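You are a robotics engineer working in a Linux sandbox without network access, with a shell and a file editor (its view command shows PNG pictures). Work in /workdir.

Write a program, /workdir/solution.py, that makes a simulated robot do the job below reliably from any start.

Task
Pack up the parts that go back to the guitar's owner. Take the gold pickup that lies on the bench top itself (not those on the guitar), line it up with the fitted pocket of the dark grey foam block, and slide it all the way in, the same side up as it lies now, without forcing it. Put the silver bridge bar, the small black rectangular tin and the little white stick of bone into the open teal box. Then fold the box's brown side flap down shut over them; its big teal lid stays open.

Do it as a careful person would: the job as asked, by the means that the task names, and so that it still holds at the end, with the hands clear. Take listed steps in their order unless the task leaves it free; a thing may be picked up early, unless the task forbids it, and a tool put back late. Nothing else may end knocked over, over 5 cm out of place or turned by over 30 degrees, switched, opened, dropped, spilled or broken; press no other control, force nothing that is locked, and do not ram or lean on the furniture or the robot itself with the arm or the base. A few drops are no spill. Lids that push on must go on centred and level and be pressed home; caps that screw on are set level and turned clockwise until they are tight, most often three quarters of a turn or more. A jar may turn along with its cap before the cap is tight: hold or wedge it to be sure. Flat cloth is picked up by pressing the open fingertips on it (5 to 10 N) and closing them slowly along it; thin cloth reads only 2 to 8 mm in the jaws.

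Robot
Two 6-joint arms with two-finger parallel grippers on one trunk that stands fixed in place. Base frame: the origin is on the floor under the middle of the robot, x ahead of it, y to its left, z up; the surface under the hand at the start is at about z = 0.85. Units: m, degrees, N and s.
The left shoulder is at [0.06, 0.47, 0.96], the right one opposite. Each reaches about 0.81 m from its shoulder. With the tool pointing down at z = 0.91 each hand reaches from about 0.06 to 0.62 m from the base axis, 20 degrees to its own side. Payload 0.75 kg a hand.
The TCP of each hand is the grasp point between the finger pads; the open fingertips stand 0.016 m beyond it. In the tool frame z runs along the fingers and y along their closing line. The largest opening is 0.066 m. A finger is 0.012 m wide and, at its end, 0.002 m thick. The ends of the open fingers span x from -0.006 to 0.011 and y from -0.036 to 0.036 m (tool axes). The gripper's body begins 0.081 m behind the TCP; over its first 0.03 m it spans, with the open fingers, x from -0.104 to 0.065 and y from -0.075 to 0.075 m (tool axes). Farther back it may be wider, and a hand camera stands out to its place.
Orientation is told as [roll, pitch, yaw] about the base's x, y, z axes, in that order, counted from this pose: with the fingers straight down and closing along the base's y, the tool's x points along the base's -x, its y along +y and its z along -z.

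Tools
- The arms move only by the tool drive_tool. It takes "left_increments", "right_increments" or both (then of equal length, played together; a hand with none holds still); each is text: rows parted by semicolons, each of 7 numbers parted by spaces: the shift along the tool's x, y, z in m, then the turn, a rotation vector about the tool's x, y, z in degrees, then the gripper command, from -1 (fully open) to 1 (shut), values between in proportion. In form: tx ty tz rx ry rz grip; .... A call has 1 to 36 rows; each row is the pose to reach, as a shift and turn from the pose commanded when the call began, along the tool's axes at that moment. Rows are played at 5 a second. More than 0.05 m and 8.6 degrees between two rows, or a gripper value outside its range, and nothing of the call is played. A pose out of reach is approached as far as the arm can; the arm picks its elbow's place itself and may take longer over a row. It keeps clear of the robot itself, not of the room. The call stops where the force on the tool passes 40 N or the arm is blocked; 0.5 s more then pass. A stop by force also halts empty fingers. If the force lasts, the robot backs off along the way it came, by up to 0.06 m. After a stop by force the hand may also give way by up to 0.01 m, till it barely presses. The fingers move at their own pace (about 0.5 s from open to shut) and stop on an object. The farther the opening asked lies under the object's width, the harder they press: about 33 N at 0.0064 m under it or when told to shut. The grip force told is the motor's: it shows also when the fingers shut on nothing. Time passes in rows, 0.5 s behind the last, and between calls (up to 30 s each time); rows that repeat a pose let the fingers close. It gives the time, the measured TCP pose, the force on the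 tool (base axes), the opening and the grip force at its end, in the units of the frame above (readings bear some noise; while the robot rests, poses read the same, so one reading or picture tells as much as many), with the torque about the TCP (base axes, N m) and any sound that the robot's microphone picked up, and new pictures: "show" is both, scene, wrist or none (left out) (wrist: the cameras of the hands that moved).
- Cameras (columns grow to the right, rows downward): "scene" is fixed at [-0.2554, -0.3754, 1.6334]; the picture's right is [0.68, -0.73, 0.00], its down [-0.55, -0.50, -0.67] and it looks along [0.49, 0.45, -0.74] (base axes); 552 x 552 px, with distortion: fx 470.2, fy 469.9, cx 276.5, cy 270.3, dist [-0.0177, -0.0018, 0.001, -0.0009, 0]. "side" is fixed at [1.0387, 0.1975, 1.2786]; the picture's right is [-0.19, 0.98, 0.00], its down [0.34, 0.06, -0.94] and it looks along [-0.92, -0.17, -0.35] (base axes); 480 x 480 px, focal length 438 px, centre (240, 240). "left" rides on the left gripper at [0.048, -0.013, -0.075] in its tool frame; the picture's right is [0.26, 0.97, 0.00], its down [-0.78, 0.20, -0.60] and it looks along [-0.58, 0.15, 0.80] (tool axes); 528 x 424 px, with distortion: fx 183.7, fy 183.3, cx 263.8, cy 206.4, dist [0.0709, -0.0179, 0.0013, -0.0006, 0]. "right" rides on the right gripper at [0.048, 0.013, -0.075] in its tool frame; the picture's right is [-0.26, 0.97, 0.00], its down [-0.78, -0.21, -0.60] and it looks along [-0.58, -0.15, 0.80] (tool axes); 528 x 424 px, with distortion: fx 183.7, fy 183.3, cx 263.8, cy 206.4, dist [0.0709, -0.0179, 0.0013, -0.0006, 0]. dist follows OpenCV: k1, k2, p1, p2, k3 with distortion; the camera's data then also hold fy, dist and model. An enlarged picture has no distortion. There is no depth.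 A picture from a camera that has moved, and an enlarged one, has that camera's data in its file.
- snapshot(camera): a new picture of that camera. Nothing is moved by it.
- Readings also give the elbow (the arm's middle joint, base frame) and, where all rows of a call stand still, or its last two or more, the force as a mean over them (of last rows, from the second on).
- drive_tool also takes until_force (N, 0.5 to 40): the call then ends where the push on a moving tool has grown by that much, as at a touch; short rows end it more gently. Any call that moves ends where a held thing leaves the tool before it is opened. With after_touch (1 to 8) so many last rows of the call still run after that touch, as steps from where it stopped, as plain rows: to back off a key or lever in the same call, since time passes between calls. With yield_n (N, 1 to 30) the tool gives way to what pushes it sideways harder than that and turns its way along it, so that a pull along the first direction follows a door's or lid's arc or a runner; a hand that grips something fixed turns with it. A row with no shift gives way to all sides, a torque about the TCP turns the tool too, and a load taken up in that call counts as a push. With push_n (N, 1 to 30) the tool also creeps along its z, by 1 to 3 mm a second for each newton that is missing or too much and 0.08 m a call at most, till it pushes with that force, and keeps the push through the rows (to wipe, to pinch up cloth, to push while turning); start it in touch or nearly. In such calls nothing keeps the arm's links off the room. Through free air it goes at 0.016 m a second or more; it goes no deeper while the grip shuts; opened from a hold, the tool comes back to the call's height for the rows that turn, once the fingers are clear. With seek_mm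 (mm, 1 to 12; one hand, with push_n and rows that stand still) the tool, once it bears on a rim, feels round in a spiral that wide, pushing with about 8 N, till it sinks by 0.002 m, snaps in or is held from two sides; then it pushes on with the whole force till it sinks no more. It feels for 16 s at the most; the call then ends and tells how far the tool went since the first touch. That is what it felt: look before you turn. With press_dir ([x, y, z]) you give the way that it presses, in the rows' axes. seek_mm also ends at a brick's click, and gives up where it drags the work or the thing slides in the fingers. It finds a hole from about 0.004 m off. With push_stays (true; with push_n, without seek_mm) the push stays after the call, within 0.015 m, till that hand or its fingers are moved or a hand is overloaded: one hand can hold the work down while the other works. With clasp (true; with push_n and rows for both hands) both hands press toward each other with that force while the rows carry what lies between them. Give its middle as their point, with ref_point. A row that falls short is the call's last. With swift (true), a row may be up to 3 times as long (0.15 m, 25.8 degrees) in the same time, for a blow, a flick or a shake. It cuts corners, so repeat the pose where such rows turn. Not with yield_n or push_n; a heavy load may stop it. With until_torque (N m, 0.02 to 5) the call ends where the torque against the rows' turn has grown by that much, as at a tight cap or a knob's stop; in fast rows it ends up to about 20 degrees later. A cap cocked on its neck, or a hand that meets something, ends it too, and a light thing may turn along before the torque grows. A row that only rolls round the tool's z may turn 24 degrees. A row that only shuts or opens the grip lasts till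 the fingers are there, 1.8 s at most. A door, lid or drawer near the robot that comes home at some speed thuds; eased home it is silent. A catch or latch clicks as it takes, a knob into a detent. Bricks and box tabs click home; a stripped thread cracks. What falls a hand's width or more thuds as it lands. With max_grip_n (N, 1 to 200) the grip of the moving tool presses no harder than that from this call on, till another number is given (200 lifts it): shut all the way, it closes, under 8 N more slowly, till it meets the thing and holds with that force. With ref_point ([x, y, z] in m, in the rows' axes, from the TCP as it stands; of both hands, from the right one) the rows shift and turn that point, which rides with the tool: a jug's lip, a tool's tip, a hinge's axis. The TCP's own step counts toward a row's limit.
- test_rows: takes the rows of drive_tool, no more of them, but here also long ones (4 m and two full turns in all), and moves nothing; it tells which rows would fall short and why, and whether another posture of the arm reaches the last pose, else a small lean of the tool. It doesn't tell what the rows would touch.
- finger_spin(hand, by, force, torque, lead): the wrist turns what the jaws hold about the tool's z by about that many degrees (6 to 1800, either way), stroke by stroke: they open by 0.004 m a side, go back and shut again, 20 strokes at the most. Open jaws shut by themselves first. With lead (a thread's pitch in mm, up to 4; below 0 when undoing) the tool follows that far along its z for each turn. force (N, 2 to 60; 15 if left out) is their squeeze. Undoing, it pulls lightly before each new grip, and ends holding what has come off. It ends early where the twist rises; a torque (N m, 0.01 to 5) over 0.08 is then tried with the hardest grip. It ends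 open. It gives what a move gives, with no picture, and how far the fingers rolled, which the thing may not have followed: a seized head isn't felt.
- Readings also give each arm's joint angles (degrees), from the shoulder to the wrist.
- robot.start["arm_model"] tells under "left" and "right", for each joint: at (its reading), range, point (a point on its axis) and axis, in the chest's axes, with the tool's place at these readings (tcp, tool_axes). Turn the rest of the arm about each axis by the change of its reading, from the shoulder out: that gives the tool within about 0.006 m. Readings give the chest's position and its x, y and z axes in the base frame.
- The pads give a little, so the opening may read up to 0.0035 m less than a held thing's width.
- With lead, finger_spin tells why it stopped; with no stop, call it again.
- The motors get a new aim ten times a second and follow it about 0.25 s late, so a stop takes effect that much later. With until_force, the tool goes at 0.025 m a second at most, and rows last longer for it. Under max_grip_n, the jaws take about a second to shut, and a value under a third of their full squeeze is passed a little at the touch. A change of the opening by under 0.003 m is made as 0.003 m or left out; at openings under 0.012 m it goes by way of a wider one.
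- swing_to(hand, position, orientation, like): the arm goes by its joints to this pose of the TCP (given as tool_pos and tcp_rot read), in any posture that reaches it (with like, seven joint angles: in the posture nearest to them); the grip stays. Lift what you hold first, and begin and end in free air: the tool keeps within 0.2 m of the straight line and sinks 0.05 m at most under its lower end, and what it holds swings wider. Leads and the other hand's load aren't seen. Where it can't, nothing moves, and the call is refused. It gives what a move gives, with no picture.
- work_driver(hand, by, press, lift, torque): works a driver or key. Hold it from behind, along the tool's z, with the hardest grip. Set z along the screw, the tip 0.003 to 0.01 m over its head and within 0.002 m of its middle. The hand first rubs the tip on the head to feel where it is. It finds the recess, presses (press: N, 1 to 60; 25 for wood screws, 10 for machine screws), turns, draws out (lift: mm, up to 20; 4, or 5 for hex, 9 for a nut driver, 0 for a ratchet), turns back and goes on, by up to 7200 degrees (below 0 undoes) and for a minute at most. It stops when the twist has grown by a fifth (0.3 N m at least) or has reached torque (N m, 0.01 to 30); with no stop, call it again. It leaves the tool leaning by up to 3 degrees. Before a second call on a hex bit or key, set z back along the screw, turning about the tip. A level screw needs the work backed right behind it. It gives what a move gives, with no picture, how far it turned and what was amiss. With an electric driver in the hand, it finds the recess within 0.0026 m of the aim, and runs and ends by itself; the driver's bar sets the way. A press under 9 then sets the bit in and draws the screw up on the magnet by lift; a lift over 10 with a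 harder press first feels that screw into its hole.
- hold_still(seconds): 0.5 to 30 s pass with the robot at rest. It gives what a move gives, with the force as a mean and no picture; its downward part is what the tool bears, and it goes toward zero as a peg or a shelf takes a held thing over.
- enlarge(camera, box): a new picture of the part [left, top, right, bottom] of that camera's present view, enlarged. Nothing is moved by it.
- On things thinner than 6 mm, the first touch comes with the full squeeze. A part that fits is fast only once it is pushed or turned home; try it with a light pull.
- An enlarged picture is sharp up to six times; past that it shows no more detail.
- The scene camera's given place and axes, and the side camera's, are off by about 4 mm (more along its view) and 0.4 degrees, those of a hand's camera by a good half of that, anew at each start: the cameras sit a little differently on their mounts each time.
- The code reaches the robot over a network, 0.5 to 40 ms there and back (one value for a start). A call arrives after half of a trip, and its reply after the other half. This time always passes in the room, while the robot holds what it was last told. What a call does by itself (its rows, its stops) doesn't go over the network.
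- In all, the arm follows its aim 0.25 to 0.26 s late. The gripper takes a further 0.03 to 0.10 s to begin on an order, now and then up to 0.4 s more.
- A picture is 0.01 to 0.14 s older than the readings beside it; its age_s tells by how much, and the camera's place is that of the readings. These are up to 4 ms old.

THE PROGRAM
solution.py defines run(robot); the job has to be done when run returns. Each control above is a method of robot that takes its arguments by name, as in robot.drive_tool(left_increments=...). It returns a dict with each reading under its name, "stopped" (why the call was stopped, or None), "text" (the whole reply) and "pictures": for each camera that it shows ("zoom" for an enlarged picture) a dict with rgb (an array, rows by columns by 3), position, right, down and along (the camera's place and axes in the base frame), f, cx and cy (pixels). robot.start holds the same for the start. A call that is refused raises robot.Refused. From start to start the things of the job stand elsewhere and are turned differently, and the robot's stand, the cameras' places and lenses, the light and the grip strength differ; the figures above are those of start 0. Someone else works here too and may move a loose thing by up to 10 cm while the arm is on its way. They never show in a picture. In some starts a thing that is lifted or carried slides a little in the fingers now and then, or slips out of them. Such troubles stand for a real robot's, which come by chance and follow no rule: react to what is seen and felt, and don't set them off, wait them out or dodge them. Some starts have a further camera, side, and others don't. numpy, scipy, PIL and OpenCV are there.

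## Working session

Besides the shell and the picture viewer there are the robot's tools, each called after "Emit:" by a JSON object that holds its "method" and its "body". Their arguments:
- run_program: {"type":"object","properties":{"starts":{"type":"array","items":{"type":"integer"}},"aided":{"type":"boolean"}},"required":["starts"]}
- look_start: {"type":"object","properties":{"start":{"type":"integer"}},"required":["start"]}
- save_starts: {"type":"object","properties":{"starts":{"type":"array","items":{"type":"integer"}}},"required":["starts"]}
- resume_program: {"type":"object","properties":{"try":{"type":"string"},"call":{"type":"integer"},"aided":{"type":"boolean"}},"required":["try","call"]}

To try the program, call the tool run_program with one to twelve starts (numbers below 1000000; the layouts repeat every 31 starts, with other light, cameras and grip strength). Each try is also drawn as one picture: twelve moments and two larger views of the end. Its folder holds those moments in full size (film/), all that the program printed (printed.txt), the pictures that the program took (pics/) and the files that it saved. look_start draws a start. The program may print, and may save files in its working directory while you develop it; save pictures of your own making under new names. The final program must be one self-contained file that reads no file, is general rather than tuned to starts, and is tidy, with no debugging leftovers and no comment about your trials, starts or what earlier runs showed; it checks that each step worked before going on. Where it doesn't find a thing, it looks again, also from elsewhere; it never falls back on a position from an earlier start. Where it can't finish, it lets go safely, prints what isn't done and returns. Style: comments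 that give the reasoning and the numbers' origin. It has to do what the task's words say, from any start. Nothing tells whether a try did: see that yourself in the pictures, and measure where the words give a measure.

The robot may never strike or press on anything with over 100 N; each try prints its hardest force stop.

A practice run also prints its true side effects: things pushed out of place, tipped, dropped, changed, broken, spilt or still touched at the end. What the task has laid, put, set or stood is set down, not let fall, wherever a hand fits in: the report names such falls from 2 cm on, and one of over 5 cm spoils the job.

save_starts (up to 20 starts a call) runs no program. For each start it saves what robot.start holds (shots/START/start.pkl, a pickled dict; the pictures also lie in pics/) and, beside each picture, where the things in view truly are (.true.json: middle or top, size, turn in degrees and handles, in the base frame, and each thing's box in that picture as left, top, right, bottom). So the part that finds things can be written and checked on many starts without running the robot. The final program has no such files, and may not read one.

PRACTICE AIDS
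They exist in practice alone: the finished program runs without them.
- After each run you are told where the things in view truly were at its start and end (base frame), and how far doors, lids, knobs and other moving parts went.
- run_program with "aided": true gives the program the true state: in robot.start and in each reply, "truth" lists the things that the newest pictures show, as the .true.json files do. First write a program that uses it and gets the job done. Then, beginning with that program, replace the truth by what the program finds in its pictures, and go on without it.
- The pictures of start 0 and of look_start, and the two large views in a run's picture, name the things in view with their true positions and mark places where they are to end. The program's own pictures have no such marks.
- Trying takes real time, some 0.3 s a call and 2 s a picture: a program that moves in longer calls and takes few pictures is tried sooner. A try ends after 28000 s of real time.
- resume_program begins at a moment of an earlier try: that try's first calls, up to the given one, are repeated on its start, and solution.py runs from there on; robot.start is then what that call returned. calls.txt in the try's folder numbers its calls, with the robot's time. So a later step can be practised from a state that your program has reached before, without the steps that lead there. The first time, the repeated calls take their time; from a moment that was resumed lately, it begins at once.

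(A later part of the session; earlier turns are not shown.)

View /workdir/tmp/a.png

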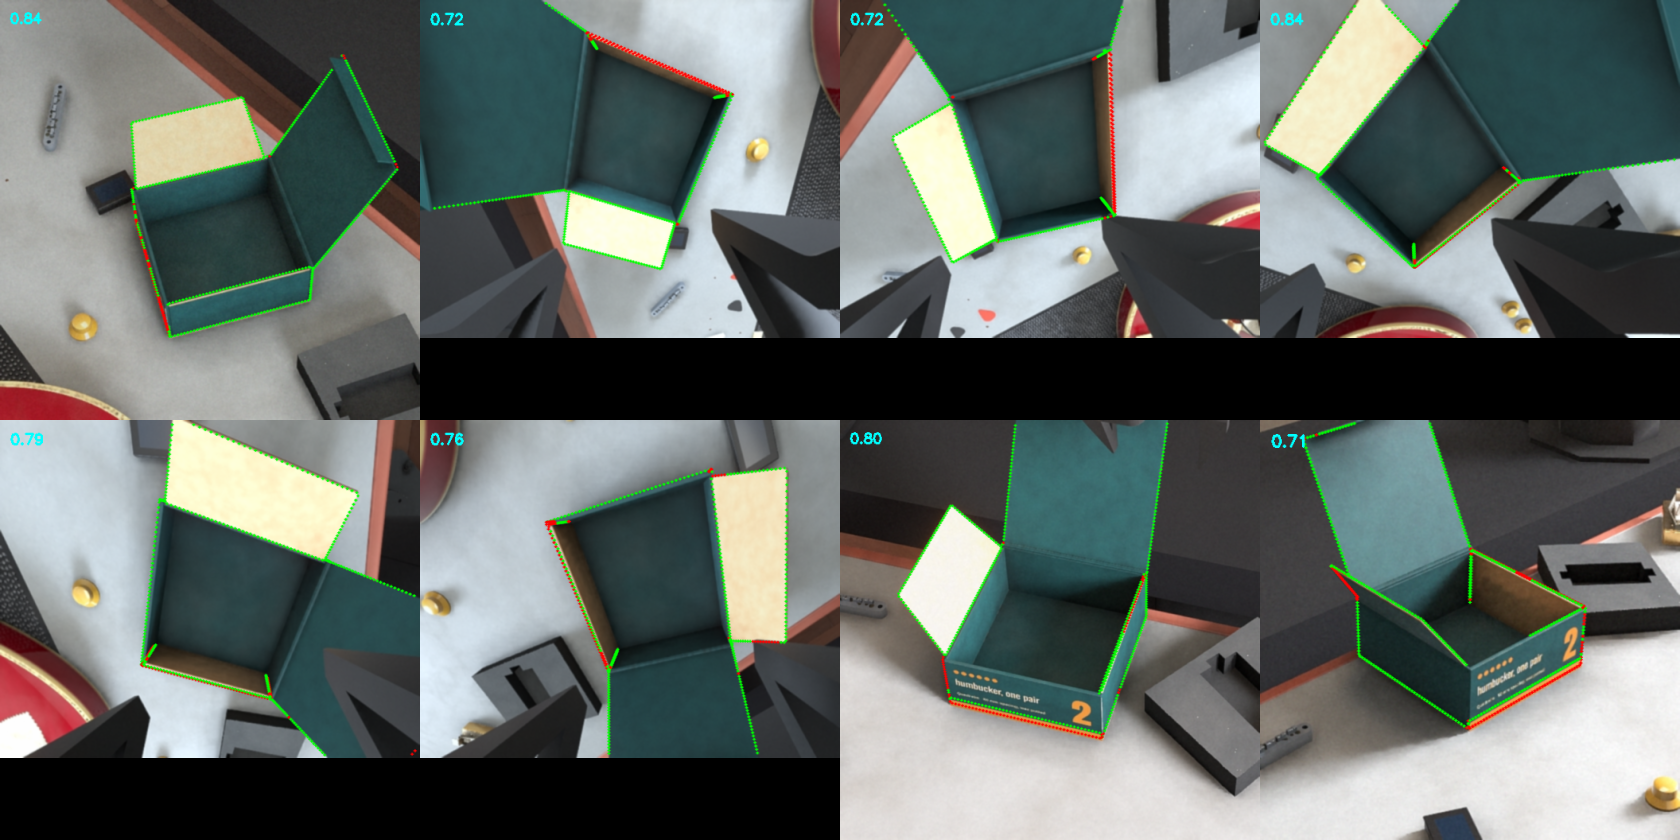

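View /workdir/tmp/b.png

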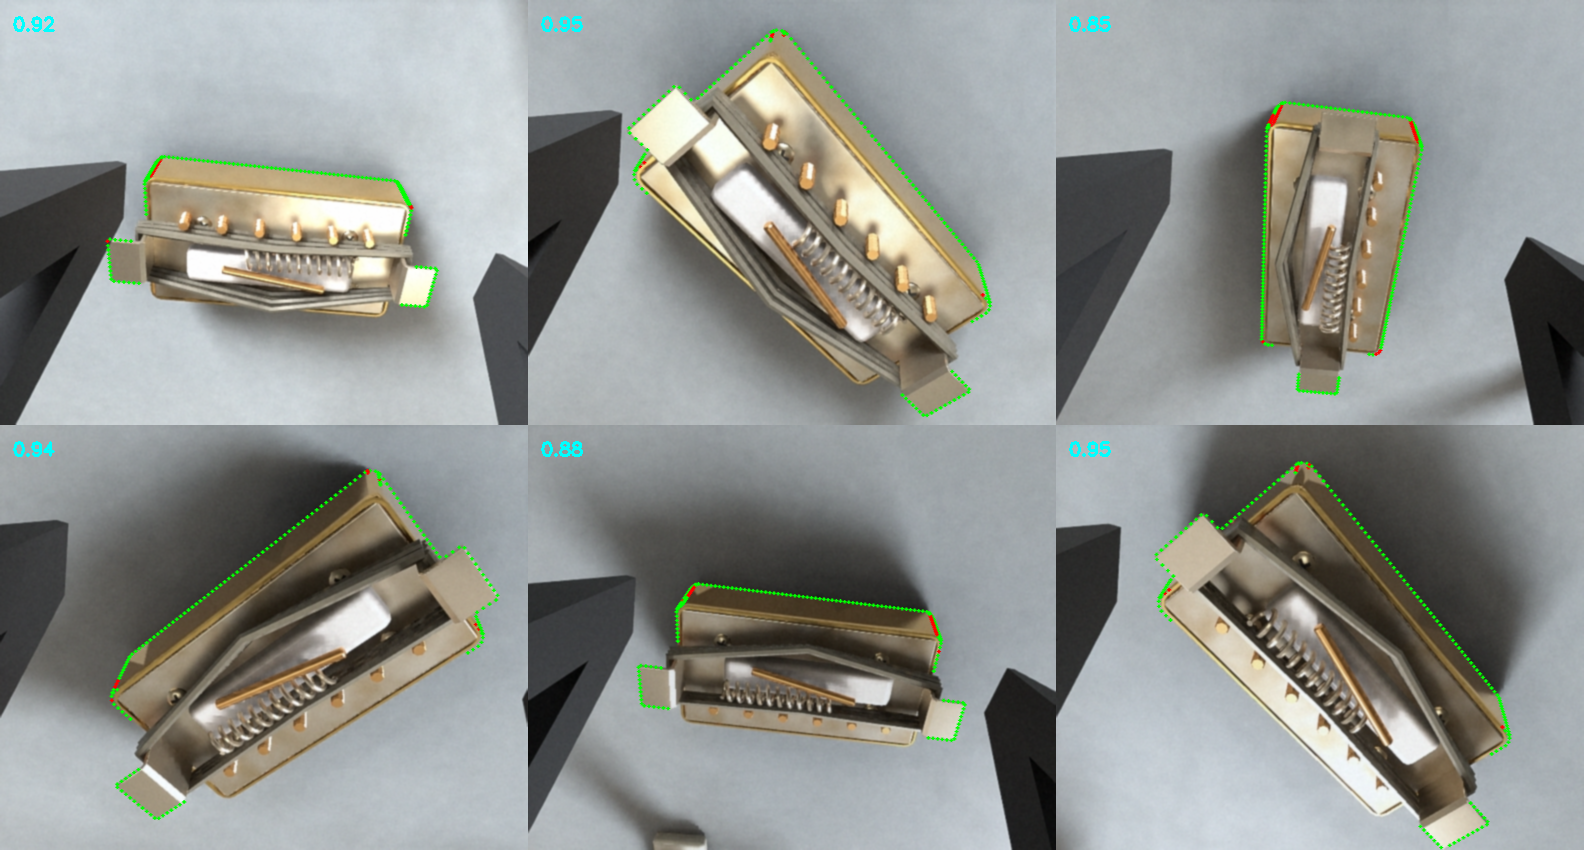

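```bash
cd /workdir; ls; wc -l src/* dev/*.py; cat src/a_head.py src/b_arm.py
```

```text
dev
pics
runs
shots
solution.py
src
start0
tmp
   65 src/a_head.py
  135 src/b_arm.py
  165 src/c_view.py
   21 src/d_things.py
   42 dev/ba.py
   41 dev/dv.py
   23 dev/e1.py
   22 dev/e2.py
   24 dev/e3.py
   38 dev/e4.py
   28 dev/f1.py
   26 dev/f2.py
   22 dev/f3.py
   87 dev/geo.py
   12 dev/grid.py
   20 dev/kin.py
   38 dev/lib0.py
   10 dev/mont.py
   30 dev/p1.py
   10 dev/plot.py
   18 dev/summ.py
   15 dev/t1.py
   18 dev/t2.py
   11 dev/t3.py
   16 dev/t4.py
   15 dev/t5.py
   23 dev/t6.py
   23 dev/t7.py
   21 dev/t8.py
   25 dev/t9.py
 1044 total
import numpy as np
import cv2
from scipy.optimize import least_squares
from scipy.spatial.transform import Rotation

TABLE = 0.85  # height of the bench top
MM = 0.001
DEG = np.pi / 180


class Trouble(Exception):
    """A step did not work out; the text says why."""


# ----------------------------------------------------------------------------
# Poses are 4 x 4 matrices. Every helper also takes whole stacks of them.
# ----------------------------------------------------------------------------

def shift(x=0.0, y=0.0, z=0.0):
    x, y, z = np.broadcast_arrays(x, y, z)
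    pose = np.tile(np.eye(4), x.shape + (1, 1))
    pose[..., 0, 3], pose[..., 1, 3], pose[..., 2, 3] = x, y, z
    return pose


def turn(axis, angle):
    i, j = {"x": (1, 2), "y": (2, 0), "z": (0, 1)}[axis]
    pose = np.tile(np.eye(4), np.shape(angle) + (1, 1))
    pose[..., i, i] = pose[..., j, j] = np.cos(angle)
    pose[..., j, i], pose[..., i, j] = np.sin(angle), -np.sin(angle)
    return pose


def flat(x, y, yaw, z=TABLE):
    """Pose of a thing that lies level."""
    return shift(x, y, z) @ turn("z", yaw)


def nudge(step):
    """Pose from three shifts and a rotation vector."""
    pose = shift(*step[:3])
    pose[:3, :3] = Rotation.from_rotvec(step[3:]).as_matrix()
    return pose


def as_step(pose):
    """The reverse of nudge."""
    return np.r_[pose[:3, 3], Rotation.from_matrix(pose[:3, :3]).as_rotvec()]


def carry(pose, points):
    return points @ np.swapaxes(pose[..., :3, :3], -1, -2) + pose[..., None, :3, 3]


def yaw_of(pose):
    return np.arctan2(pose[..., 1, 0], pose[..., 0, 0])


def grid(*axes):
    """Every combination of the given values, as one flat array per axis."""
    return [a.ravel() for a in np.meshgrid(*axes, indexing="ij")]


inverse = np.linalg.inv
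DOWN = turn("y", np.pi)  # the tool at roll, pitch, yaw = 0


# ----------------------------------------------------------------------------
# The arm
# ----------------------------------------------------------------------------

class Arm:
    """One arm in joint angles: waist, shoulder, elbow, forearm roll, wrist, spin.

    The motors read some degrees beside the true angles. That offset is found
    with the hand camera (calibrate); every pose outside this class is a true one.
    """

    # The told ranges less a margin; elbow and wrist stay clear of straight,
    # where the robot could flip into another posture.
    LOW = np.array([-150, -65, 14, -80, 14, -163]) * DEG
    HIGH = np.array([150, 76, 150, 80, 117, 163]) * DEG

    def __init__(self, robot, side):
        self.robot, self.side = robot, side
        model = robot.start["arm_model"][side]
        shoulder, elbow, wrist = np.array(model["point"])[[1, 3, 5]]
        self.shoulder = shoulder + robot.start["chest position"]
        self.links = [np.linalg.norm(d) for d in
                      (elbow - shoulder, wrist - elbow, model["tcp"] - wrist)]
        self.offset = np.zeros(8)  # six joint offsets; sag of shoulder and elbow
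        self.opening = 0.066
        self.note(robot.start)
        self.command = self.motors.copy()
        # Friction lets a joint rest anywhere in a band around its command. The
        # half widths are first guesses and are learnt at each reversal; slack
        # tells where in the band the joint now is, from -1 to 1.
        self.band = np.array([0.2, 0.9, 0.55, 0.25, 0.25, 0.25]) * DEG
        self.slack = np.zeros(6)

    def frames(self, q):
        """Poses of the forearm (at the elbow) and of the tool."""
        q = np.moveaxis(q, -1, 0)
        forearm = (shift(*self.shoulder) @ turn("z", q[0]) @ turn("y", q[1])
                   @ shift(z=self.links[0]) @ turn("y", q[2]))
        return forearm, (forearm @ shift(z=self.links[1]) @ turn("z", q[3])
                         @ turn("y", q[4]) @ turn("z", q[5]) @ shift(z=self.links[2]))

    def pose_at(self, q):
        return self.frames(q)[1]

    def joints_for(self, pose):
        """Closed-form inverse kinematics; too far a pose gives a straight elbow."""
        a, b, c = self.links
        x, y, z = np.moveaxis(pose[..., :3, 3] - c * pose[..., :3, 2] - self.shoulder, -1, 0)
        waist = np.arctan2(y, x)
        elbow = np.arccos(np.clip((x * x + y * y + z * z - a * a - b * b) / (2 * a * b), -1, 1))
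        lean = np.arctan2(np.hypot(x, y), z) - np.arctan2(b * np.sin(elbow), a + b * np.cos(elbow))
        m = turn("y", -lean - elbow) @ turn("z", -waist) @ pose
        return np.stack([waist, lean, elbow, np.arctan2(m[..., 1, 2], m[..., 0, 2]),
                         np.arccos(np.clip(m[..., 2, 2], -1, 1)),
                         np.arctan2(m[..., 2, 1], -m[..., 2, 0])], -1)

    def error(self, q, offset=None):
        """True angles less motor angles. Sag grows with the link's lever."""
        offset = self.offset if offset is None else offset
        fore = np.sin(q[..., 1] + q[..., 2])
        error = np.zeros_like(q) + offset[:6]
        error[..., 1] += offset[6] * (np.sin(q[..., 1]) + fore - 1.3)
        error[..., 2] += offset[7] * (fore - 0.9)
        return error

    def spare(self, q):
        """How far the joint nearest to a limit is from it; below 0 is out of reach."""
        motors = q - self.error(q)
        return np.minimum(motors - self.LOW, self.HIGH - motors).min(-1)

    @property
    def q(self):
        return self.motors + self.error(self.motors)

    @property
    def pose(self):
        return self.pose_at(self.q)

    def note(self, reply):
        self.read = shift(*reply[self.side + "_tool_pos"])
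        self.read[:3, :3] = Rotation.from_euler(
            "xyz", reply[self.side + "_tcp_rot"], degrees=True).as_matrix() @ DOWN[:3, :3]
        self.motors = self.joints_for(self.read)
        self.width = reply[self.side + "_width"]

    def play(self, commands, **limits):
        """One drive_tool call through the given motor angles."""
        back = inverse(self.pose_at(self.command))
        steps = [as_step(back @ pose) for pose in self.pose_at(np.array(commands))]
        grip = np.clip(1 - self.opening / 0.033, -1, 1)
        rows = "; ".join(" ".join(f"{v:.5f}" for v in (*s[:3], *s[3:] / DEG, grip)) for s in steps)
        reply = self.robot.drive_tool(**{self.side + "_increments": rows}, **limits)
        self.note(reply)
        self.command = commands[-1].copy()
        return reply

    def follow(self, path, stride=0.03, **limits):
        """Go through the true joint angles of path, leading each joint by its band."""
        path = np.vstack([self.q, path])
        fine = np.vstack([np.linspace(a, b, 40)[1:] for a, b in zip(path, path[1:])])
        fine = np.vstack([path[0], fine])
        poses = self.pose_at(fine)
        moved = np.linalg.norm(np.diff(poses[:, :3, 3], axis=0), axis=1) / stride
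        turned = Rotation.from_matrix(
            (inverse(poses[:-1]) @ poses[1:])[:, :3, :3]).magnitude() / (7 * DEG)
        length = np.r_[0, np.cumsum(np.maximum(moved, turned) + 1e-9)]
        marks = np.linspace(0, length[-1], int(length[-1]) + 2)[1:]
        if len(marks) > 1:  # ease out, so that the joints do not coast past the end
            marks = np.r_[marks[:-1], marks[-1] - 0.4, marks[-1] - 0.1, marks[-1]]
        aims = np.stack([np.interp(marks, length, joint) for joint in fine.T], 1)
        aims -= self.error(aims - self.error(aims))
        for part in np.array_split(aims, -(-len(aims) // 20)):  # 20 rows turn under 180 degrees
            before, commanded = self.motors, self.command
            slack, last, commands = self.slack, before, []
            for aim in part:
                slack = np.clip(slack + (aim - last) / (0.03 * DEG), -1, 1)
                commands.append(commanded + aim - before + 0.85 * self.band * (slack - self.slack))
                last = aim
            reply = self.play(commands, **limits)
            if reply["stopped"]:
                self.command, self.slack = self.motors.copy(), np.zeros(6)
                return False
            self.learn_slack(self.command - commanded, self.motors - before, slack)
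        return True

    def learn_slack(self, asked, went, expected):
        moving = np.abs(went) > 0.08 * DEG
        taken = asked - went
        reversed_ = moving & (self.slack * expected < -0.9) & (np.abs(went) < 3 * DEG)
        self.band = np.where(reversed_, np.clip(0.7 * self.band + 0.15 * np.abs(taken),
                                                0.08 * DEG, 2 * DEG), self.band)
        self.slack = np.where(moving & (np.abs(expected) > 0.99), expected,
                              np.clip(self.slack + taken / self.band, -1, 1))
```

```bash
cd /workdir; cat src/c_view.py src/d_things.py dev/dv.py
```

```text
# ----------------------------------------------------------------------------
# Pictures, and fitting the edges of a known shape to them
# ----------------------------------------------------------------------------

def camera_pose(picture):
    pose = shift(*picture["position"])
    axes = np.array([picture["right"], picture["down"], picture["along"]], float).T
    pose[:3, :3] = Rotation.from_matrix(axes).as_matrix()
    return pose


class View:
    """An enlarged picture, which is a plain pinhole one, with its camera's pose."""

    def __init__(self, picture, pose):
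        self.image = cv2.GaussianBlur(picture["rgb"].astype(np.float32), (0, 0), 0.8)
        self.size = np.array(self.image.shape[1::-1])
        self.focal, self.centre = picture["f"], np.array([picture["cx"], picture["cy"]])
        self.pose = pose
        self.free = np.ones(self.image.shape[:2], np.uint8)  # 0 where something is in the way

    def pixels(self, points):
        local = (points - self.pose[:3, 3]) @ self.pose[:3, :3]
        return local[..., :2] / np.maximum(local[..., 2:], MM) * self.focal + self.centre

    def scale(self, point):
        """Pixels per metre at that point."""
        return self.focal / max((point - self.pose[:3, 3]) @ self.pose[:3, 2], 0.02)

    def hide(self, points):
        hull = cv2.convexHull(np.clip(self.pixels(points), -20000, 20000).astype(np.int32))
        cv2.fillConvexPoly(self.free, hull, 0)

    def shows(self, pixels):
        return (look_up(self.free, pixels) > 0) & (np.abs(pixels - self.size / 2) < self.size / 2 - 3).all(-1)


def look_up(image, pixels):
    column, row = np.moveaxis((pixels + 0.5).astype(np.int32), -1, 0)
    return image[np.clip(row, 0, image.shape[0] - 1), np.clip(column, 0, image.shape[1] - 1)]


# A paint says how the logarithms of red, green and blue rise on stepping onto a face.
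# Steps of logarithms do not change with exposure or colour cast. The weights make a
# clear edge come to about 1. ANY takes a step of brightness either way.
ANY, DARK, LIGHT, WARM, TEAL, NOT_TEAL = range(6)
PAINTS = np.array([(1.3, 1.3, 1.3), (-0.6, -0.6, -0.6), (6, 0, 0), (5, 0, -5), (-4, 4, 0), (4, -4, 0)],
                  np.float32)


class Shape:
    """A thing as painted flat faces (given in mm), sampled along their edges.

    An edge counts only where another paint or the background lies beyond it, which
    keeps the many inner edges of the small parts out. Blanks only hide other faces.
    """

    def __init__(self, faces, blanks=(), spacing=2.0):
        samples, triangles = [], []
        for index, (corners, paint) in enumerate([*faces, *blanks]):
            corners = np.array(corners, float)
            triangles += [(*corners[0], *b, *c, index, paint) for b, c in zip(corners[1:], corners[2:])]
            for a, b in zip(corners, np.roll(corners, -1, 0)) if index < len(faces) else ():
                length = np.linalg.norm(b - a)
                along, inward = (b - a) / length, corners.mean(0) - a
                inward -= along * (inward @ along)
                samples += [(*point, *along, *inward / np.linalg.norm(inward), index, paint)
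                            for point in np.linspace(a, b, 2 * round(length / spacing) + 1)[1::2]]
        samples, triangles = np.array(samples), np.array(triangles)
        self.points, self.along, self.inward = samples[:, :3] * MM, samples[:, 3:6], samples[:, 6:9]
        self.face, self.paint = samples[:, 9:].T.astype(int)
        self.triangles = triangles[:, :9].reshape(-1, 3, 3) * MM
        self.owners = np.vstack([triangles[:, 9:], [-1, -1]])  # face and paint; last: background

    def first_hit(self, eye, points):
        """Face and paint that each ray from eye meets first (Moeller-Trumbore)."""
        a, b, c = np.moveaxis(self.triangles, 1, 0)
        rays, across = points - eye, np.cross(eye - a, b - a)
        det = rays @ np.cross(c - a, b - a).T + 1e-30
        u, v = rays @ np.cross(c - a, eye - a).T / det, rays @ across.T / det
        far = ((c - a) * across).sum(-1) / det
        far = np.where((u >= 0) & (v >= 0) & (u + v <= 1) & (far > 0), far, np.inf)
        return self.owners[np.c_[far, np.full(len(far), 1e9)].argmin(1)].T

    def edges(self, view, pose):
        """The edge points that count in this view, their paints, and the way onto their face."""
        eye = (inverse(pose) @ view.pose)[:3, 3]
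        across = np.cross(self.along, self.points - eye)
        across /= np.linalg.norm(across, axis=1, keepdims=True) + 1e-12
        across *= np.where((across * self.inward).sum(1, keepdims=True) < 0, -1, 1)
        own = self.first_hit(eye, self.points + 0.5 * MM * self.inward)[0] == self.face
        counts = own & (self.first_hit(eye, self.points - 1.2 * MM * across)[1] != self.paint)
        return self.points[counts], self.paint[counts], self.along[counts], across[counts]


def find_edges(view, shape, pose, reach):
    """Search across each edge of the shape, reach metres each way, for the picture's edge.

    Gives the shape's points, the edge normals and edge pixels, and how clear each edge is.
    """
    edges = shape.edges(view, pose)
    shown = view.shows(view.pixels(carry(pose, edges[0])))
    points, paint, along, across = (part[shown] for part in edges)
    if not len(points):
        return points, np.zeros((0, 2)), np.zeros((0, 2)), np.zeros(0)
    at, along, across = (view.pixels(carry(pose, points + 0.1 * MM * d)) for d in (0, along, across))
    along = (along - at) / (np.linalg.norm(along - at, axis=1, keepdims=True) + 1e-9)
    normal = along[:, ::-1] * [1, -1]
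    normal *= np.where(((across - at) * normal).sum(1, keepdims=True) < 0, -1, 1)
    span = np.clip(np.ceil(reach * view.scale(pose[:3, 3])), 2, 60)
    steps = np.arange(-span - 2, span + 2.1, 0.5)
    line = at[:, None] + normal[:, None] * steps[:, None]
    profile = np.mean([cv2.remap(view.image, (line + side * along[:, None]).astype(np.float32), None,
                                 cv2.INTER_LINEAR, borderMode=cv2.BORDER_REPLICATE)
                       for side in (-2, 0, 2)], 0)
    slope = np.sqrt(((profile[:, 5:-3] - profile[:, 3:-5]) ** 2).mean(-1))  # grey levels a pixel
    level = (np.log(profile + 10) * PAINTS[paint][:, None]).sum(-1)
    rise = level[:, 8:] - level[:, :-8]
    clear = np.minimum(slope, 25) * np.where(paint[:, None] == ANY, 1, np.clip(rise / 0.3, 0, 1))
    # Gold has inner edges close to its outline: take the first rise of red over blue.
    warmth = profile[..., 0] - profile[..., 2]
    warmth = np.minimum(np.maximum.accumulate(warmth - warmth[:, :1], 1), 30)
    gold = paint == WARM
    slope[gold] = clear[gold] = 1.5 * (warmth[gold, 5:-3] - warmth[gold, 3:-5])
    steps, rows = steps[4:-4], np.arange(len(points))
    best = (clear * np.exp(-(steps / span) ** 2)).argmax(1).clip(1, len(steps) - 2)
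    weight = np.clip((clear[rows, best] - 1.5) / 3, 0, 1)
    for _ in range(4):  # the leaning toward near edges has shifted the peak: climb back
        best = (best - 1 + np.argmax([slope[rows, best + k] for k in (-1, 0, 1)], 0)).clip(1, len(steps) - 2)
    left, peak, right = (slope[rows, best + k] for k in (-1, 0, 1))
    between = np.clip(0.25 * (right - left) / (np.abs(2 * peak - left - right) + 1e-6), -0.25, 0.25)
    return points, normal, at + normal * (steps[best] + between)[:, None], weight


class Sighting:
    """A shape fitted to a view, starting from a guess that is trusted to within doubt.

    doubt: standard deviations of three shifts and three turns in the shape's own axes.
    Leaves pose, its covariance, and support: the share of edge points that were found.
    """

    def __init__(self, view, shape, guess, doubt, reach):
        self.view, self.pose = view, guess
        prior = np.diag(1 / np.square(doubt))
        for span in np.geomspace(reach, 0.6 * MM, 7):
            points, normal, found, weight = find_edges(view, shape, self.pose, span)
            scale = view.scale(self.pose[:3, 3])
            noise = max(0.5, 0.2 * span * scale)
            for _ in range(4):  # Gauss-Newton steps with Cauchy weights
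                to_camera = inverse(view.pose) @ self.pose
                x, y, z = carry(to_camera, points).T
                miss = ((found - view.pixels(carry(self.pose, points))) * normal).sum(1)
                pull = np.c_[normal, -(normal[:, 0] * x + normal[:, 1] * y) / z]
                pull = pull * (view.focal / z)[:, None] @ to_camera[:3, :3]
                jacobian = np.c_[pull, np.cross(points, pull)]
                # Neighbouring points share their errors: about five count as one.
                weighted = jacobian.T * weight / (noise ** 2 + miss ** 2) / 5
                self.covariance = inverse(weighted @ jacobian + prior)
                self.pose = self.pose @ nudge(self.covariance @ (
                    weighted @ miss - prior @ as_step(inverse(guess) @ self.pose)))
        self.points = points
        self.found = (np.abs(miss) < max(1.0, 0.4 * MM * scale)) & (weight > 0.3)
        self.support = self.found.sum() / max(len(points), 0.2 * len(shape.points))


# ----------------------------------------------------------------------------
# The things, in mm, measured in enlarged pictures. Each has its origin on the
# bench under its middle, x along its length.
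# ----------------------------------------------------------------------------

def rectangle(length, width, z, x=0.0, corner=0.0):
    """Level outline, with its corners cut off by corner."""
    a, b, c = length / 2, width / 2, corner
    half = np.array([(a, c - b), (a, b - c), (a - c, b), (c - a, b)] if c else [(a, -b), (a, b)])
    return np.array([(x + u, v, z) for u, v in (*half, *-half)])


def walls(foot, top, paint):
    return [([foot[i - 1], foot[i], top[i], top[i - 1]], paint) for i in range(len(top))]


def block(top, paint):
    """The faces of a solid that reaches from the outline top down to the bench."""
    return [(top, paint)] + walls(np.multiply(top, (1, 1, 0)), top, paint)
import sys,pickle,json,glob
def src(*names): return ''.join(open(f).read() for n in names for f in sorted(glob.glob(f'/workdir/src/{n}_*.py')))
exec(src('a','b','c'))
np.set_printoptions(suppress=True,linewidth=200,precision=2)
def pinhole(p,z=2.5,box=None):
    K=np.array([[p['f'],0,p['cx']],[0,p.get('fy',p['f']),p['cy']],[0,0,1]]); H,W=p['rgb'].shape[:2]; l,t,r,b=box or (0,0,W,H)
    K2=np.array([[p['f']*z,0,(p['cx']-l)*z],[0,p['f']*z,(p['cy']-t)*z],[0,0,1]])
    m=cv2.initUndistortRectifyMap(K,np.array(p.get('dist',[0]*5),float),None,K2,(int((r-l)*z),int((b-t)*z)),cv2.CV_32FC1)
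    return dict(p,rgb=cv2.remap(p['rgb'],*m,cv2.INTER_CUBIC),f=K2[0,0],cx=K2[0,2],cy=K2[1,2])
def draw(s,out=None,z=1,text=''):
    v=s.view; im=np.clip(v.image[:,:,::-1]*np.where(v.free[...,None],1,.7)+np.where(v.free[...,None],0,[40,0,40]),0,255).astype(np.uint8)
    im=cv2.resize(im,None,fx=z,fy=z,interpolation=cv2.INTER_CUBIC)
    for p,g in zip(v.pixels(carry(s.pose,s.points)),s.found): cv2.circle(im,tuple(int(((a+.5)*z-.5)*16) for a in p),20,(0,255,0) if g else (0,0,255),-1,cv2.LINE_AA,4)
    cv2.putText(im,f'{text} {s.support:.2f}',(3,30),0,.6,(255,255,0),2)
    if out: cv2.imwrite(out,im)
    return im
def tile(ims,n,w,out):
    ims=[cv2.resize(i,(w,int(w*i.shape[0]/i.shape[1])),interpolation=cv2.INTER_AREA) for i in ims]; H=max(i.shape[0] for i in ims)
    ims=[np.vstack([i,np.zeros((H-i.shape[0],w,3),np.uint8)]) for i in ims]
    while len(ims)%n: ims.append(np.zeros_like(ims[0]))
    cv2.imwrite(out,np.vstack([np.hstack(ims[i:i+n]) for i in range(0,len(ims),n)]))
def ba(build,par,sig,views,poses,doubt,reaches,guesses=None,verbose=True):
    """alternate: linearised joint solve of shape parameters and poses"""
    par=np.array(par,float); par0=par.copy(); n=len(par); guesses=guesses or list(poses); poses=list(poses)
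    for reach in reaches:
        S=build(par); dP=[]
        for k in range(n):
            for eps in (1e-4,-1e-4):
                p=par.copy(); p[k]+=eps; S2=build(p)
                if len(S2.points)==len(S.points): dP.append((S2.points-S.points)/eps); break
        dP=np.array(dP); Hs=np.diag(1/np.square(sig)); gs=-Hs@(par-par0); keep=[]
        for v,T,G in zip(views,poses,guesses):
            pts,nr,fd,w=find_edges(v,S,T,reach); idx=[int(np.argmin(np.abs(S.points-p).sum(1))) for p in pts]
            C=inverse(v.pose)@T; x,y,z=carry(C,pts).T; miss=((fd-v.pixels(carry(T,pts)))*nr).sum(1)
            pull=np.c_[nr,-(nr[:,0]*x+nr[:,1]*y)/z]*(v.focal/z)[:,None]@C[:3,:3]; J=np.c_[pull,np.cross(pts,pull)]; K=(dP[:,idx]*pull).sum(-1).T
            W=w/(max(.5,.25*reach*v.scale(T[:3,3]))**2+miss**2)/5; P=np.diag(1/np.square(doubt))
            A=inverse(J.T*W@J+P); B=J.T*W@K; g=J.T*W@miss-P@as_step(inverse(G)@T)
            Hs=Hs+K.T*W@K-B.T@A@B; gs=gs+K.T*W@miss-B.T@A@g; keep.append((A,B,g))
        d=np.linalg.solve(Hs,gs); par=par+d; poses=[T@nudge(A@(g-B@d)) for T,(A,B,g) in zip(poses,keep)]
    if verbose: print(par,'\n+-',np.sqrt(np.diag(inverse(Hs))))
    return par,poses
```

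```bash
cd /workdir; cat dev/f1.py dev/f2.py dev/f3.py dev/p1.py dev/grid.py dev/plot.py
```

```text
from dv import *
def finger_lines(p,w=33.05):
    L=[]
    xn,xf,xb,xu,yb,yu,w=p[:7]; zn=zf=16
    for sg in (1,-1):
        near=np.array([xn,sg*w,zn]); far=np.array([xf,sg*w,zf]); base=np.array([xb,sg*(w+yb),-19]); bul=np.array([xu,sg*(w+yu),-19])
        L+=[(near,far),(far+(base-far)*.1,base),(near+(bul-near)*.08,bul)]
    return L
def build(p): return Shape(finger_lines(p),spacing=1.5)
p0=[9.05,-1.2,-12,17.5,3.5,3.5,33.2]
V=[];tag=[]
for st in range(40):
    S=pickle.load(open(f'shots/{st}/start.pkl','rb'))
    class R: start=S
    for side in('left','right'):
        A=Arm(R,side); pic=pinhole(S['pictures'][side],2,(110,110,420,300)); M=inverse(A.read)@camera_pose(pic)
        pass
        if side=='right':
            F=np.diag([1,-1,1,1.]); M=F@M@np.diag([-1,1,1,1.]); pic=dict(pic,rgb=pic['rgb'][:,::-1].copy(),cx=pic['rgb'].shape[1]-1-pic['cx'])
        V.append(View(pic,M)); tag.append((st,side))
d=[2.5*MM]*3+[1e-5]*3; par=p0
for it in range(3):
    S=[Sighting(v,build(par),np.eye(4),d,8*MM) for v in V]; good=[k for k,s in enumerate(S) if s.support>(.35,.6,.75)[it]]
    par,P=ba(build,par,[3]*6+[.5],[V[k] for k in good],[S[k].pose for k in good],d,np.array([2,2,1.5,1,1,.7,.7,.7])*MM,[np.eye(4)]*len(good))
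    T=np.array([p[:3,3] for p in P])/MM; print(len(good),T.mean(0),T.std(0))
for t,s in zip(tag,S):
    if t[0] in(19,22,25,26): print(t,-s.pose[:3,3]/MM,s.support)
tile([draw(s) for s in S[:16]],4,400,'tmp/a.png')
from dv import *
exec(src('d'))
names='A B H floor fs fl fn0 fn1 ff0 ff1 fa lw0 lw1 ll la stripe Ai fz lz'.split()
def build(p):
    A,B,H,floor,fs,fl,fn0,fn1,ff0,ff1,fa,lw0,lw1,ll,la,stripe,Ai,fz,lz=p
    rim=rectangle(2*A,2*B,H); W=walls(rim*(1,1,0),rim,TEAL)
    Hf=shift(-64.7,0,57)@turn('y',-fa*DEG); Hl=shift(0,66.9,58)@turn('z',-np.pi/2)@turn('y',-la*DEG)
    fo=np.array([(fs,fn0,fz),(fl,ff0,fz),(fl,ff1,fz),(fs,fn1,fz)])
    F=W+[(carry(Hf,fo),TEAL),(carry(Hf,fo-[0,0,.3]),LIGHT),(carry(Hl,np.array([(-3,lw0,lz),(ll,lw0,lz),(ll,lw1,lz),(-3,lw1,lz)])),TEAL),
       ([(Ai,-65,floor),(Ai,65,floor),(Ai,65,H+.3),(Ai,-65,H+.3)],WARM),([(-A,-B-.2,0),(A,-B-.2,0),(A,-B-.2,stripe),(-A,-B-.2,stripe)],WARM)]
    return Shape(F,[(rectangle(2*A,2*B,2),TEAL),(carry(Hl,np.array([(ll,-62,0),(ll,62,0),(ll,62,-18),(ll,-62,-18)])),TEAL)],spacing=3)
p0=[65,67,56,3,0,62.5,-63.5,63.5,-57,57,126,-65,65,136,118.2,8,64,0,0]
V=[];P=[]
def best(v,T,d): return max((Sighting(v,build(p0),shift(dx,dy)@T,d,.012) for dx in(-.012,0,.012) for dy in (-.012,0,.012)),key=lambda s:s.support).pose
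for tag,side,p,Rc,o in pickle.load(open('runs/006_start7/log.pkl','rb')):
    if tag in('boxw','boxz'):
        pic=o['pictures']['zoom']; v=View(pic,camera_pose(pic)); V.append(v);P.append(best(v,flat(.413,-.082,64*DEG),[.02,.02,.01,.05,.05,.08]))
for f in('005','011'):
    pic=json.load(open(f'runs/003_start2/pics/{f}_zoom.json')); pic['rgb']=cv2.imread(f'runs/003_start2/pics/{f}_zoom.png')[:,:,::-1]
    v=View(pic,camera_pose(pic)); V.append(v); P.append(best(v,flat(.341,-.05,90*DEG),[.01,.01,.01,.01,.01,.02]))
d=[.02,.02,.02,.05,.05,.08]
par,P=ba(build,p0,[.2,.2,.3,1,1,2,3,3,3,3,.2,3,3,2,.2,2,.3,1,1],V,P,d,np.array([5,5,5,4,4,4,3,3,3,2,2,2,1.5,1.5,1,1,1])*MM,verbose=False)
print(dict(zip(names,par.round(1).tolist())))
S=[Sighting(v,build(par),T,d,.002) for v,T in zip(V,P)]
for s in S: print(as_step(inverse(flat(.413,-.082,64*DEG))@s.pose)/([MM]*3+[DEG]*3),np.sqrt(np.diag(s.covariance))/([MM]*3+[DEG]*3))
tile([draw(s) for s in S[1:]],4,420,'tmp/a.png')
from dv import *
exec(src('d'))
names='L W h L0 W0 z0 x0 x1 fw H c'.split()
def build(p):
    L,W,h,L0,W0,z0,x0,x1,fw,H,c=p
    top=rectangle(L,W,h,corner=c); F=[(top,WARM)]+walls(rectangle(L0,W0,z0,corner=c),top,WARM)
    F+=[(rectangle(x1-x0,fw,H,s*(x0+x1)/2),WARM) for s in(-1,1)]
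    cable=rectangle(74,28,26,corner=6)
    return Shape(F,[(cable,WARM)]+walls(rectangle(68,28,18,corner=6),cable,WARM),spacing=1.2)
p0=[70,37,18,70,37,.5,33.5,42.5,12,29.3,1.5]
V=[];P=[]
for tag,side,p,Rc,o in pickle.load(open('runs/005_start26/log.pkl','rb')):
    if tag=='puz':
        pic=o['pictures']['zoom']; v=View(pic,camera_pose(pic)); T=flat(.408,.362,-52*DEG)
        s=max((Sighting(v,build(p0),shift(dx,dy)@T,[.01,.01,.005,.02,.02,.05],.006) for dx in(-.006,0,.006) for dy in (-.006,0,.006)),key=lambda s:s.support)
        V.append(v);P.append(s.pose)
d=[.01,.01,.01,.03,.03,.05]
par,P=ba(build,p0,[.01,1,2,1,1,.01,.01,1,1,1,.01],V,P,d,np.array([2,2,1.5,1.5,1,1,1,.7,.7,.5,.5])*MM)
print(dict(zip(names,par.round(2).tolist())))
S=[Sighting(v,build(par),T,d,.001) for v,T in zip(V,P)]
for s in S: print(as_step(inverse(flat(.408,.362,-57*DEG))@s.pose)/([MM]*3+[DEG]*3),np.sqrt(np.diag(s.covariance))/([MM]*3+[DEG]*3))
tile([draw(s) for s in S[:6]],3,528,'tmp/b.png')
import pickle
LOG=[]
def run(robot):
    np.set_printoptions(suppress=True,linewidth=200,precision=2)
    A=Arm(robot,'left'); play=A.play
    def lp(c,**k):
        r=play(c,**k); LOG.append((r['time'],A.command.copy(),A.motors.copy(),r['left_contact_force'])); return r
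    A.play=lp
    def rep(tag,G):
        q=A.joints_for(G); print(tag,'mm',(A.pose[:3,3]-G[:3,3])*1000,'dq',(A.q-q)/DEG,'lag',(A.command-A.motors)/DEG,'band',A.band/DEG)
    try:
        A.follow([A.joints_for(shift(z=.04)@A.pose)])
        A.follow([A.joints_for(flat(.3,.4,0,1.1)@DOWN)])
        for x,y,yaw in [(.3,.38,0),(.42,.25,-50),(.33,.22,40)]:
            G=flat(x,y,yaw*DEG,.96)@DOWN
            A.follow([A.joints_for(G)]); rep('long',G)
            for k in range(3): A.follow([A.joints_for(G)]); rep('settle',G)
            for k in range(10):
                G=shift(z=-.003)@G; A.follow([A.joints_for(G)]); rep('funnel',G)
            for d in [(1,0),(0,1),(-2,0),(0,-2),(.5,.5)]:
                G=shift(d[0]*MM,d[1]*MM)@G
                for k in range(3): A.follow([A.joints_for(G)]); rep(str(d),G)
        # slow sweeps of each joint
        for j in range(6):
            c0=A.command.copy(); b=[.2,.9,.55,.25,.25,.25][j]; out=[]
            for a in np.r_[np.linspace(0,2.5,11)[1:],np.linspace(2.5,-2.5,21)[1:],0]:
                c=c0.copy(); c[j]+=a*b*DEG; A.play([c]); out.append((A.motors[j]-c0[j])/DEG)
            print('sweep',j,b*.25,np.array(out))
    finally: pickle.dump(LOG,open('log.pkl','wb'))
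    print('.\n'*40)
import sys,cv2,numpy as np
out=sys.argv[1]; n=int(sys.argv[2]); w=int(sys.argv[3])
ims=[]
for f in sys.argv[4:]:
    im=cv2.imread(f); h=int(w*im.shape[0]/im.shape[1])
    im=cv2.resize(im,(w,h),interpolation=cv2.INTER_AREA if im.shape[1]>w else cv2.INTER_CUBIC)
    cv2.putText(im,f.split('/')[-1][:-4] if len(set(x.split('/')[-1] for x in sys.argv[4:]))==len(sys.argv[4:]) else f.split('/')[1]+' '+f.split('/')[-1][:-4],(3,14),0,0.45,(0,255,0),1)
    ims.append(im)
H=max(i.shape[0] for i in ims)
ims=[np.vstack([i,np.zeros((H-i.shape[0],w,3),np.uint8)]) for i in ims]
while len(ims)%n: ims.append(np.zeros_like(ims[0]))
cv2.imwrite(out,np.vstack([np.hstack(ims[i:i+n]) for i in range(0,len(ims),n)]))
import numpy as np,cv2
def plot(panels,out,W=1300,H=130):
    ims=[]
    for series in panels:
        im=np.full((H,W,3),255,np.uint8); lo=min(s.min() for s in series); hi=max(s.max() for s in series)+1e-9
        for s,c in zip(series,[(0,0,0),(0,0,255),(255,0,0),(0,160,0)]):
            p=np.c_[np.linspace(40,W-5,len(s)),H-5-(s-lo)/(hi-lo)*(H-10)]
            cv2.polylines(im,[(p*16).astype(np.int32)],False,c,1,cv2.LINE_AA,4)
        cv2.putText(im,f'{hi:.2f}',(0,12),0,.4,(0,0,0)); cv2.putText(im,f'{lo:.2f}',(0,H-3),0,.4,(0,0,0)); im[-1]=128; ims.append(im)
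    cv2.imwrite(out,np.vstack(ims))
```

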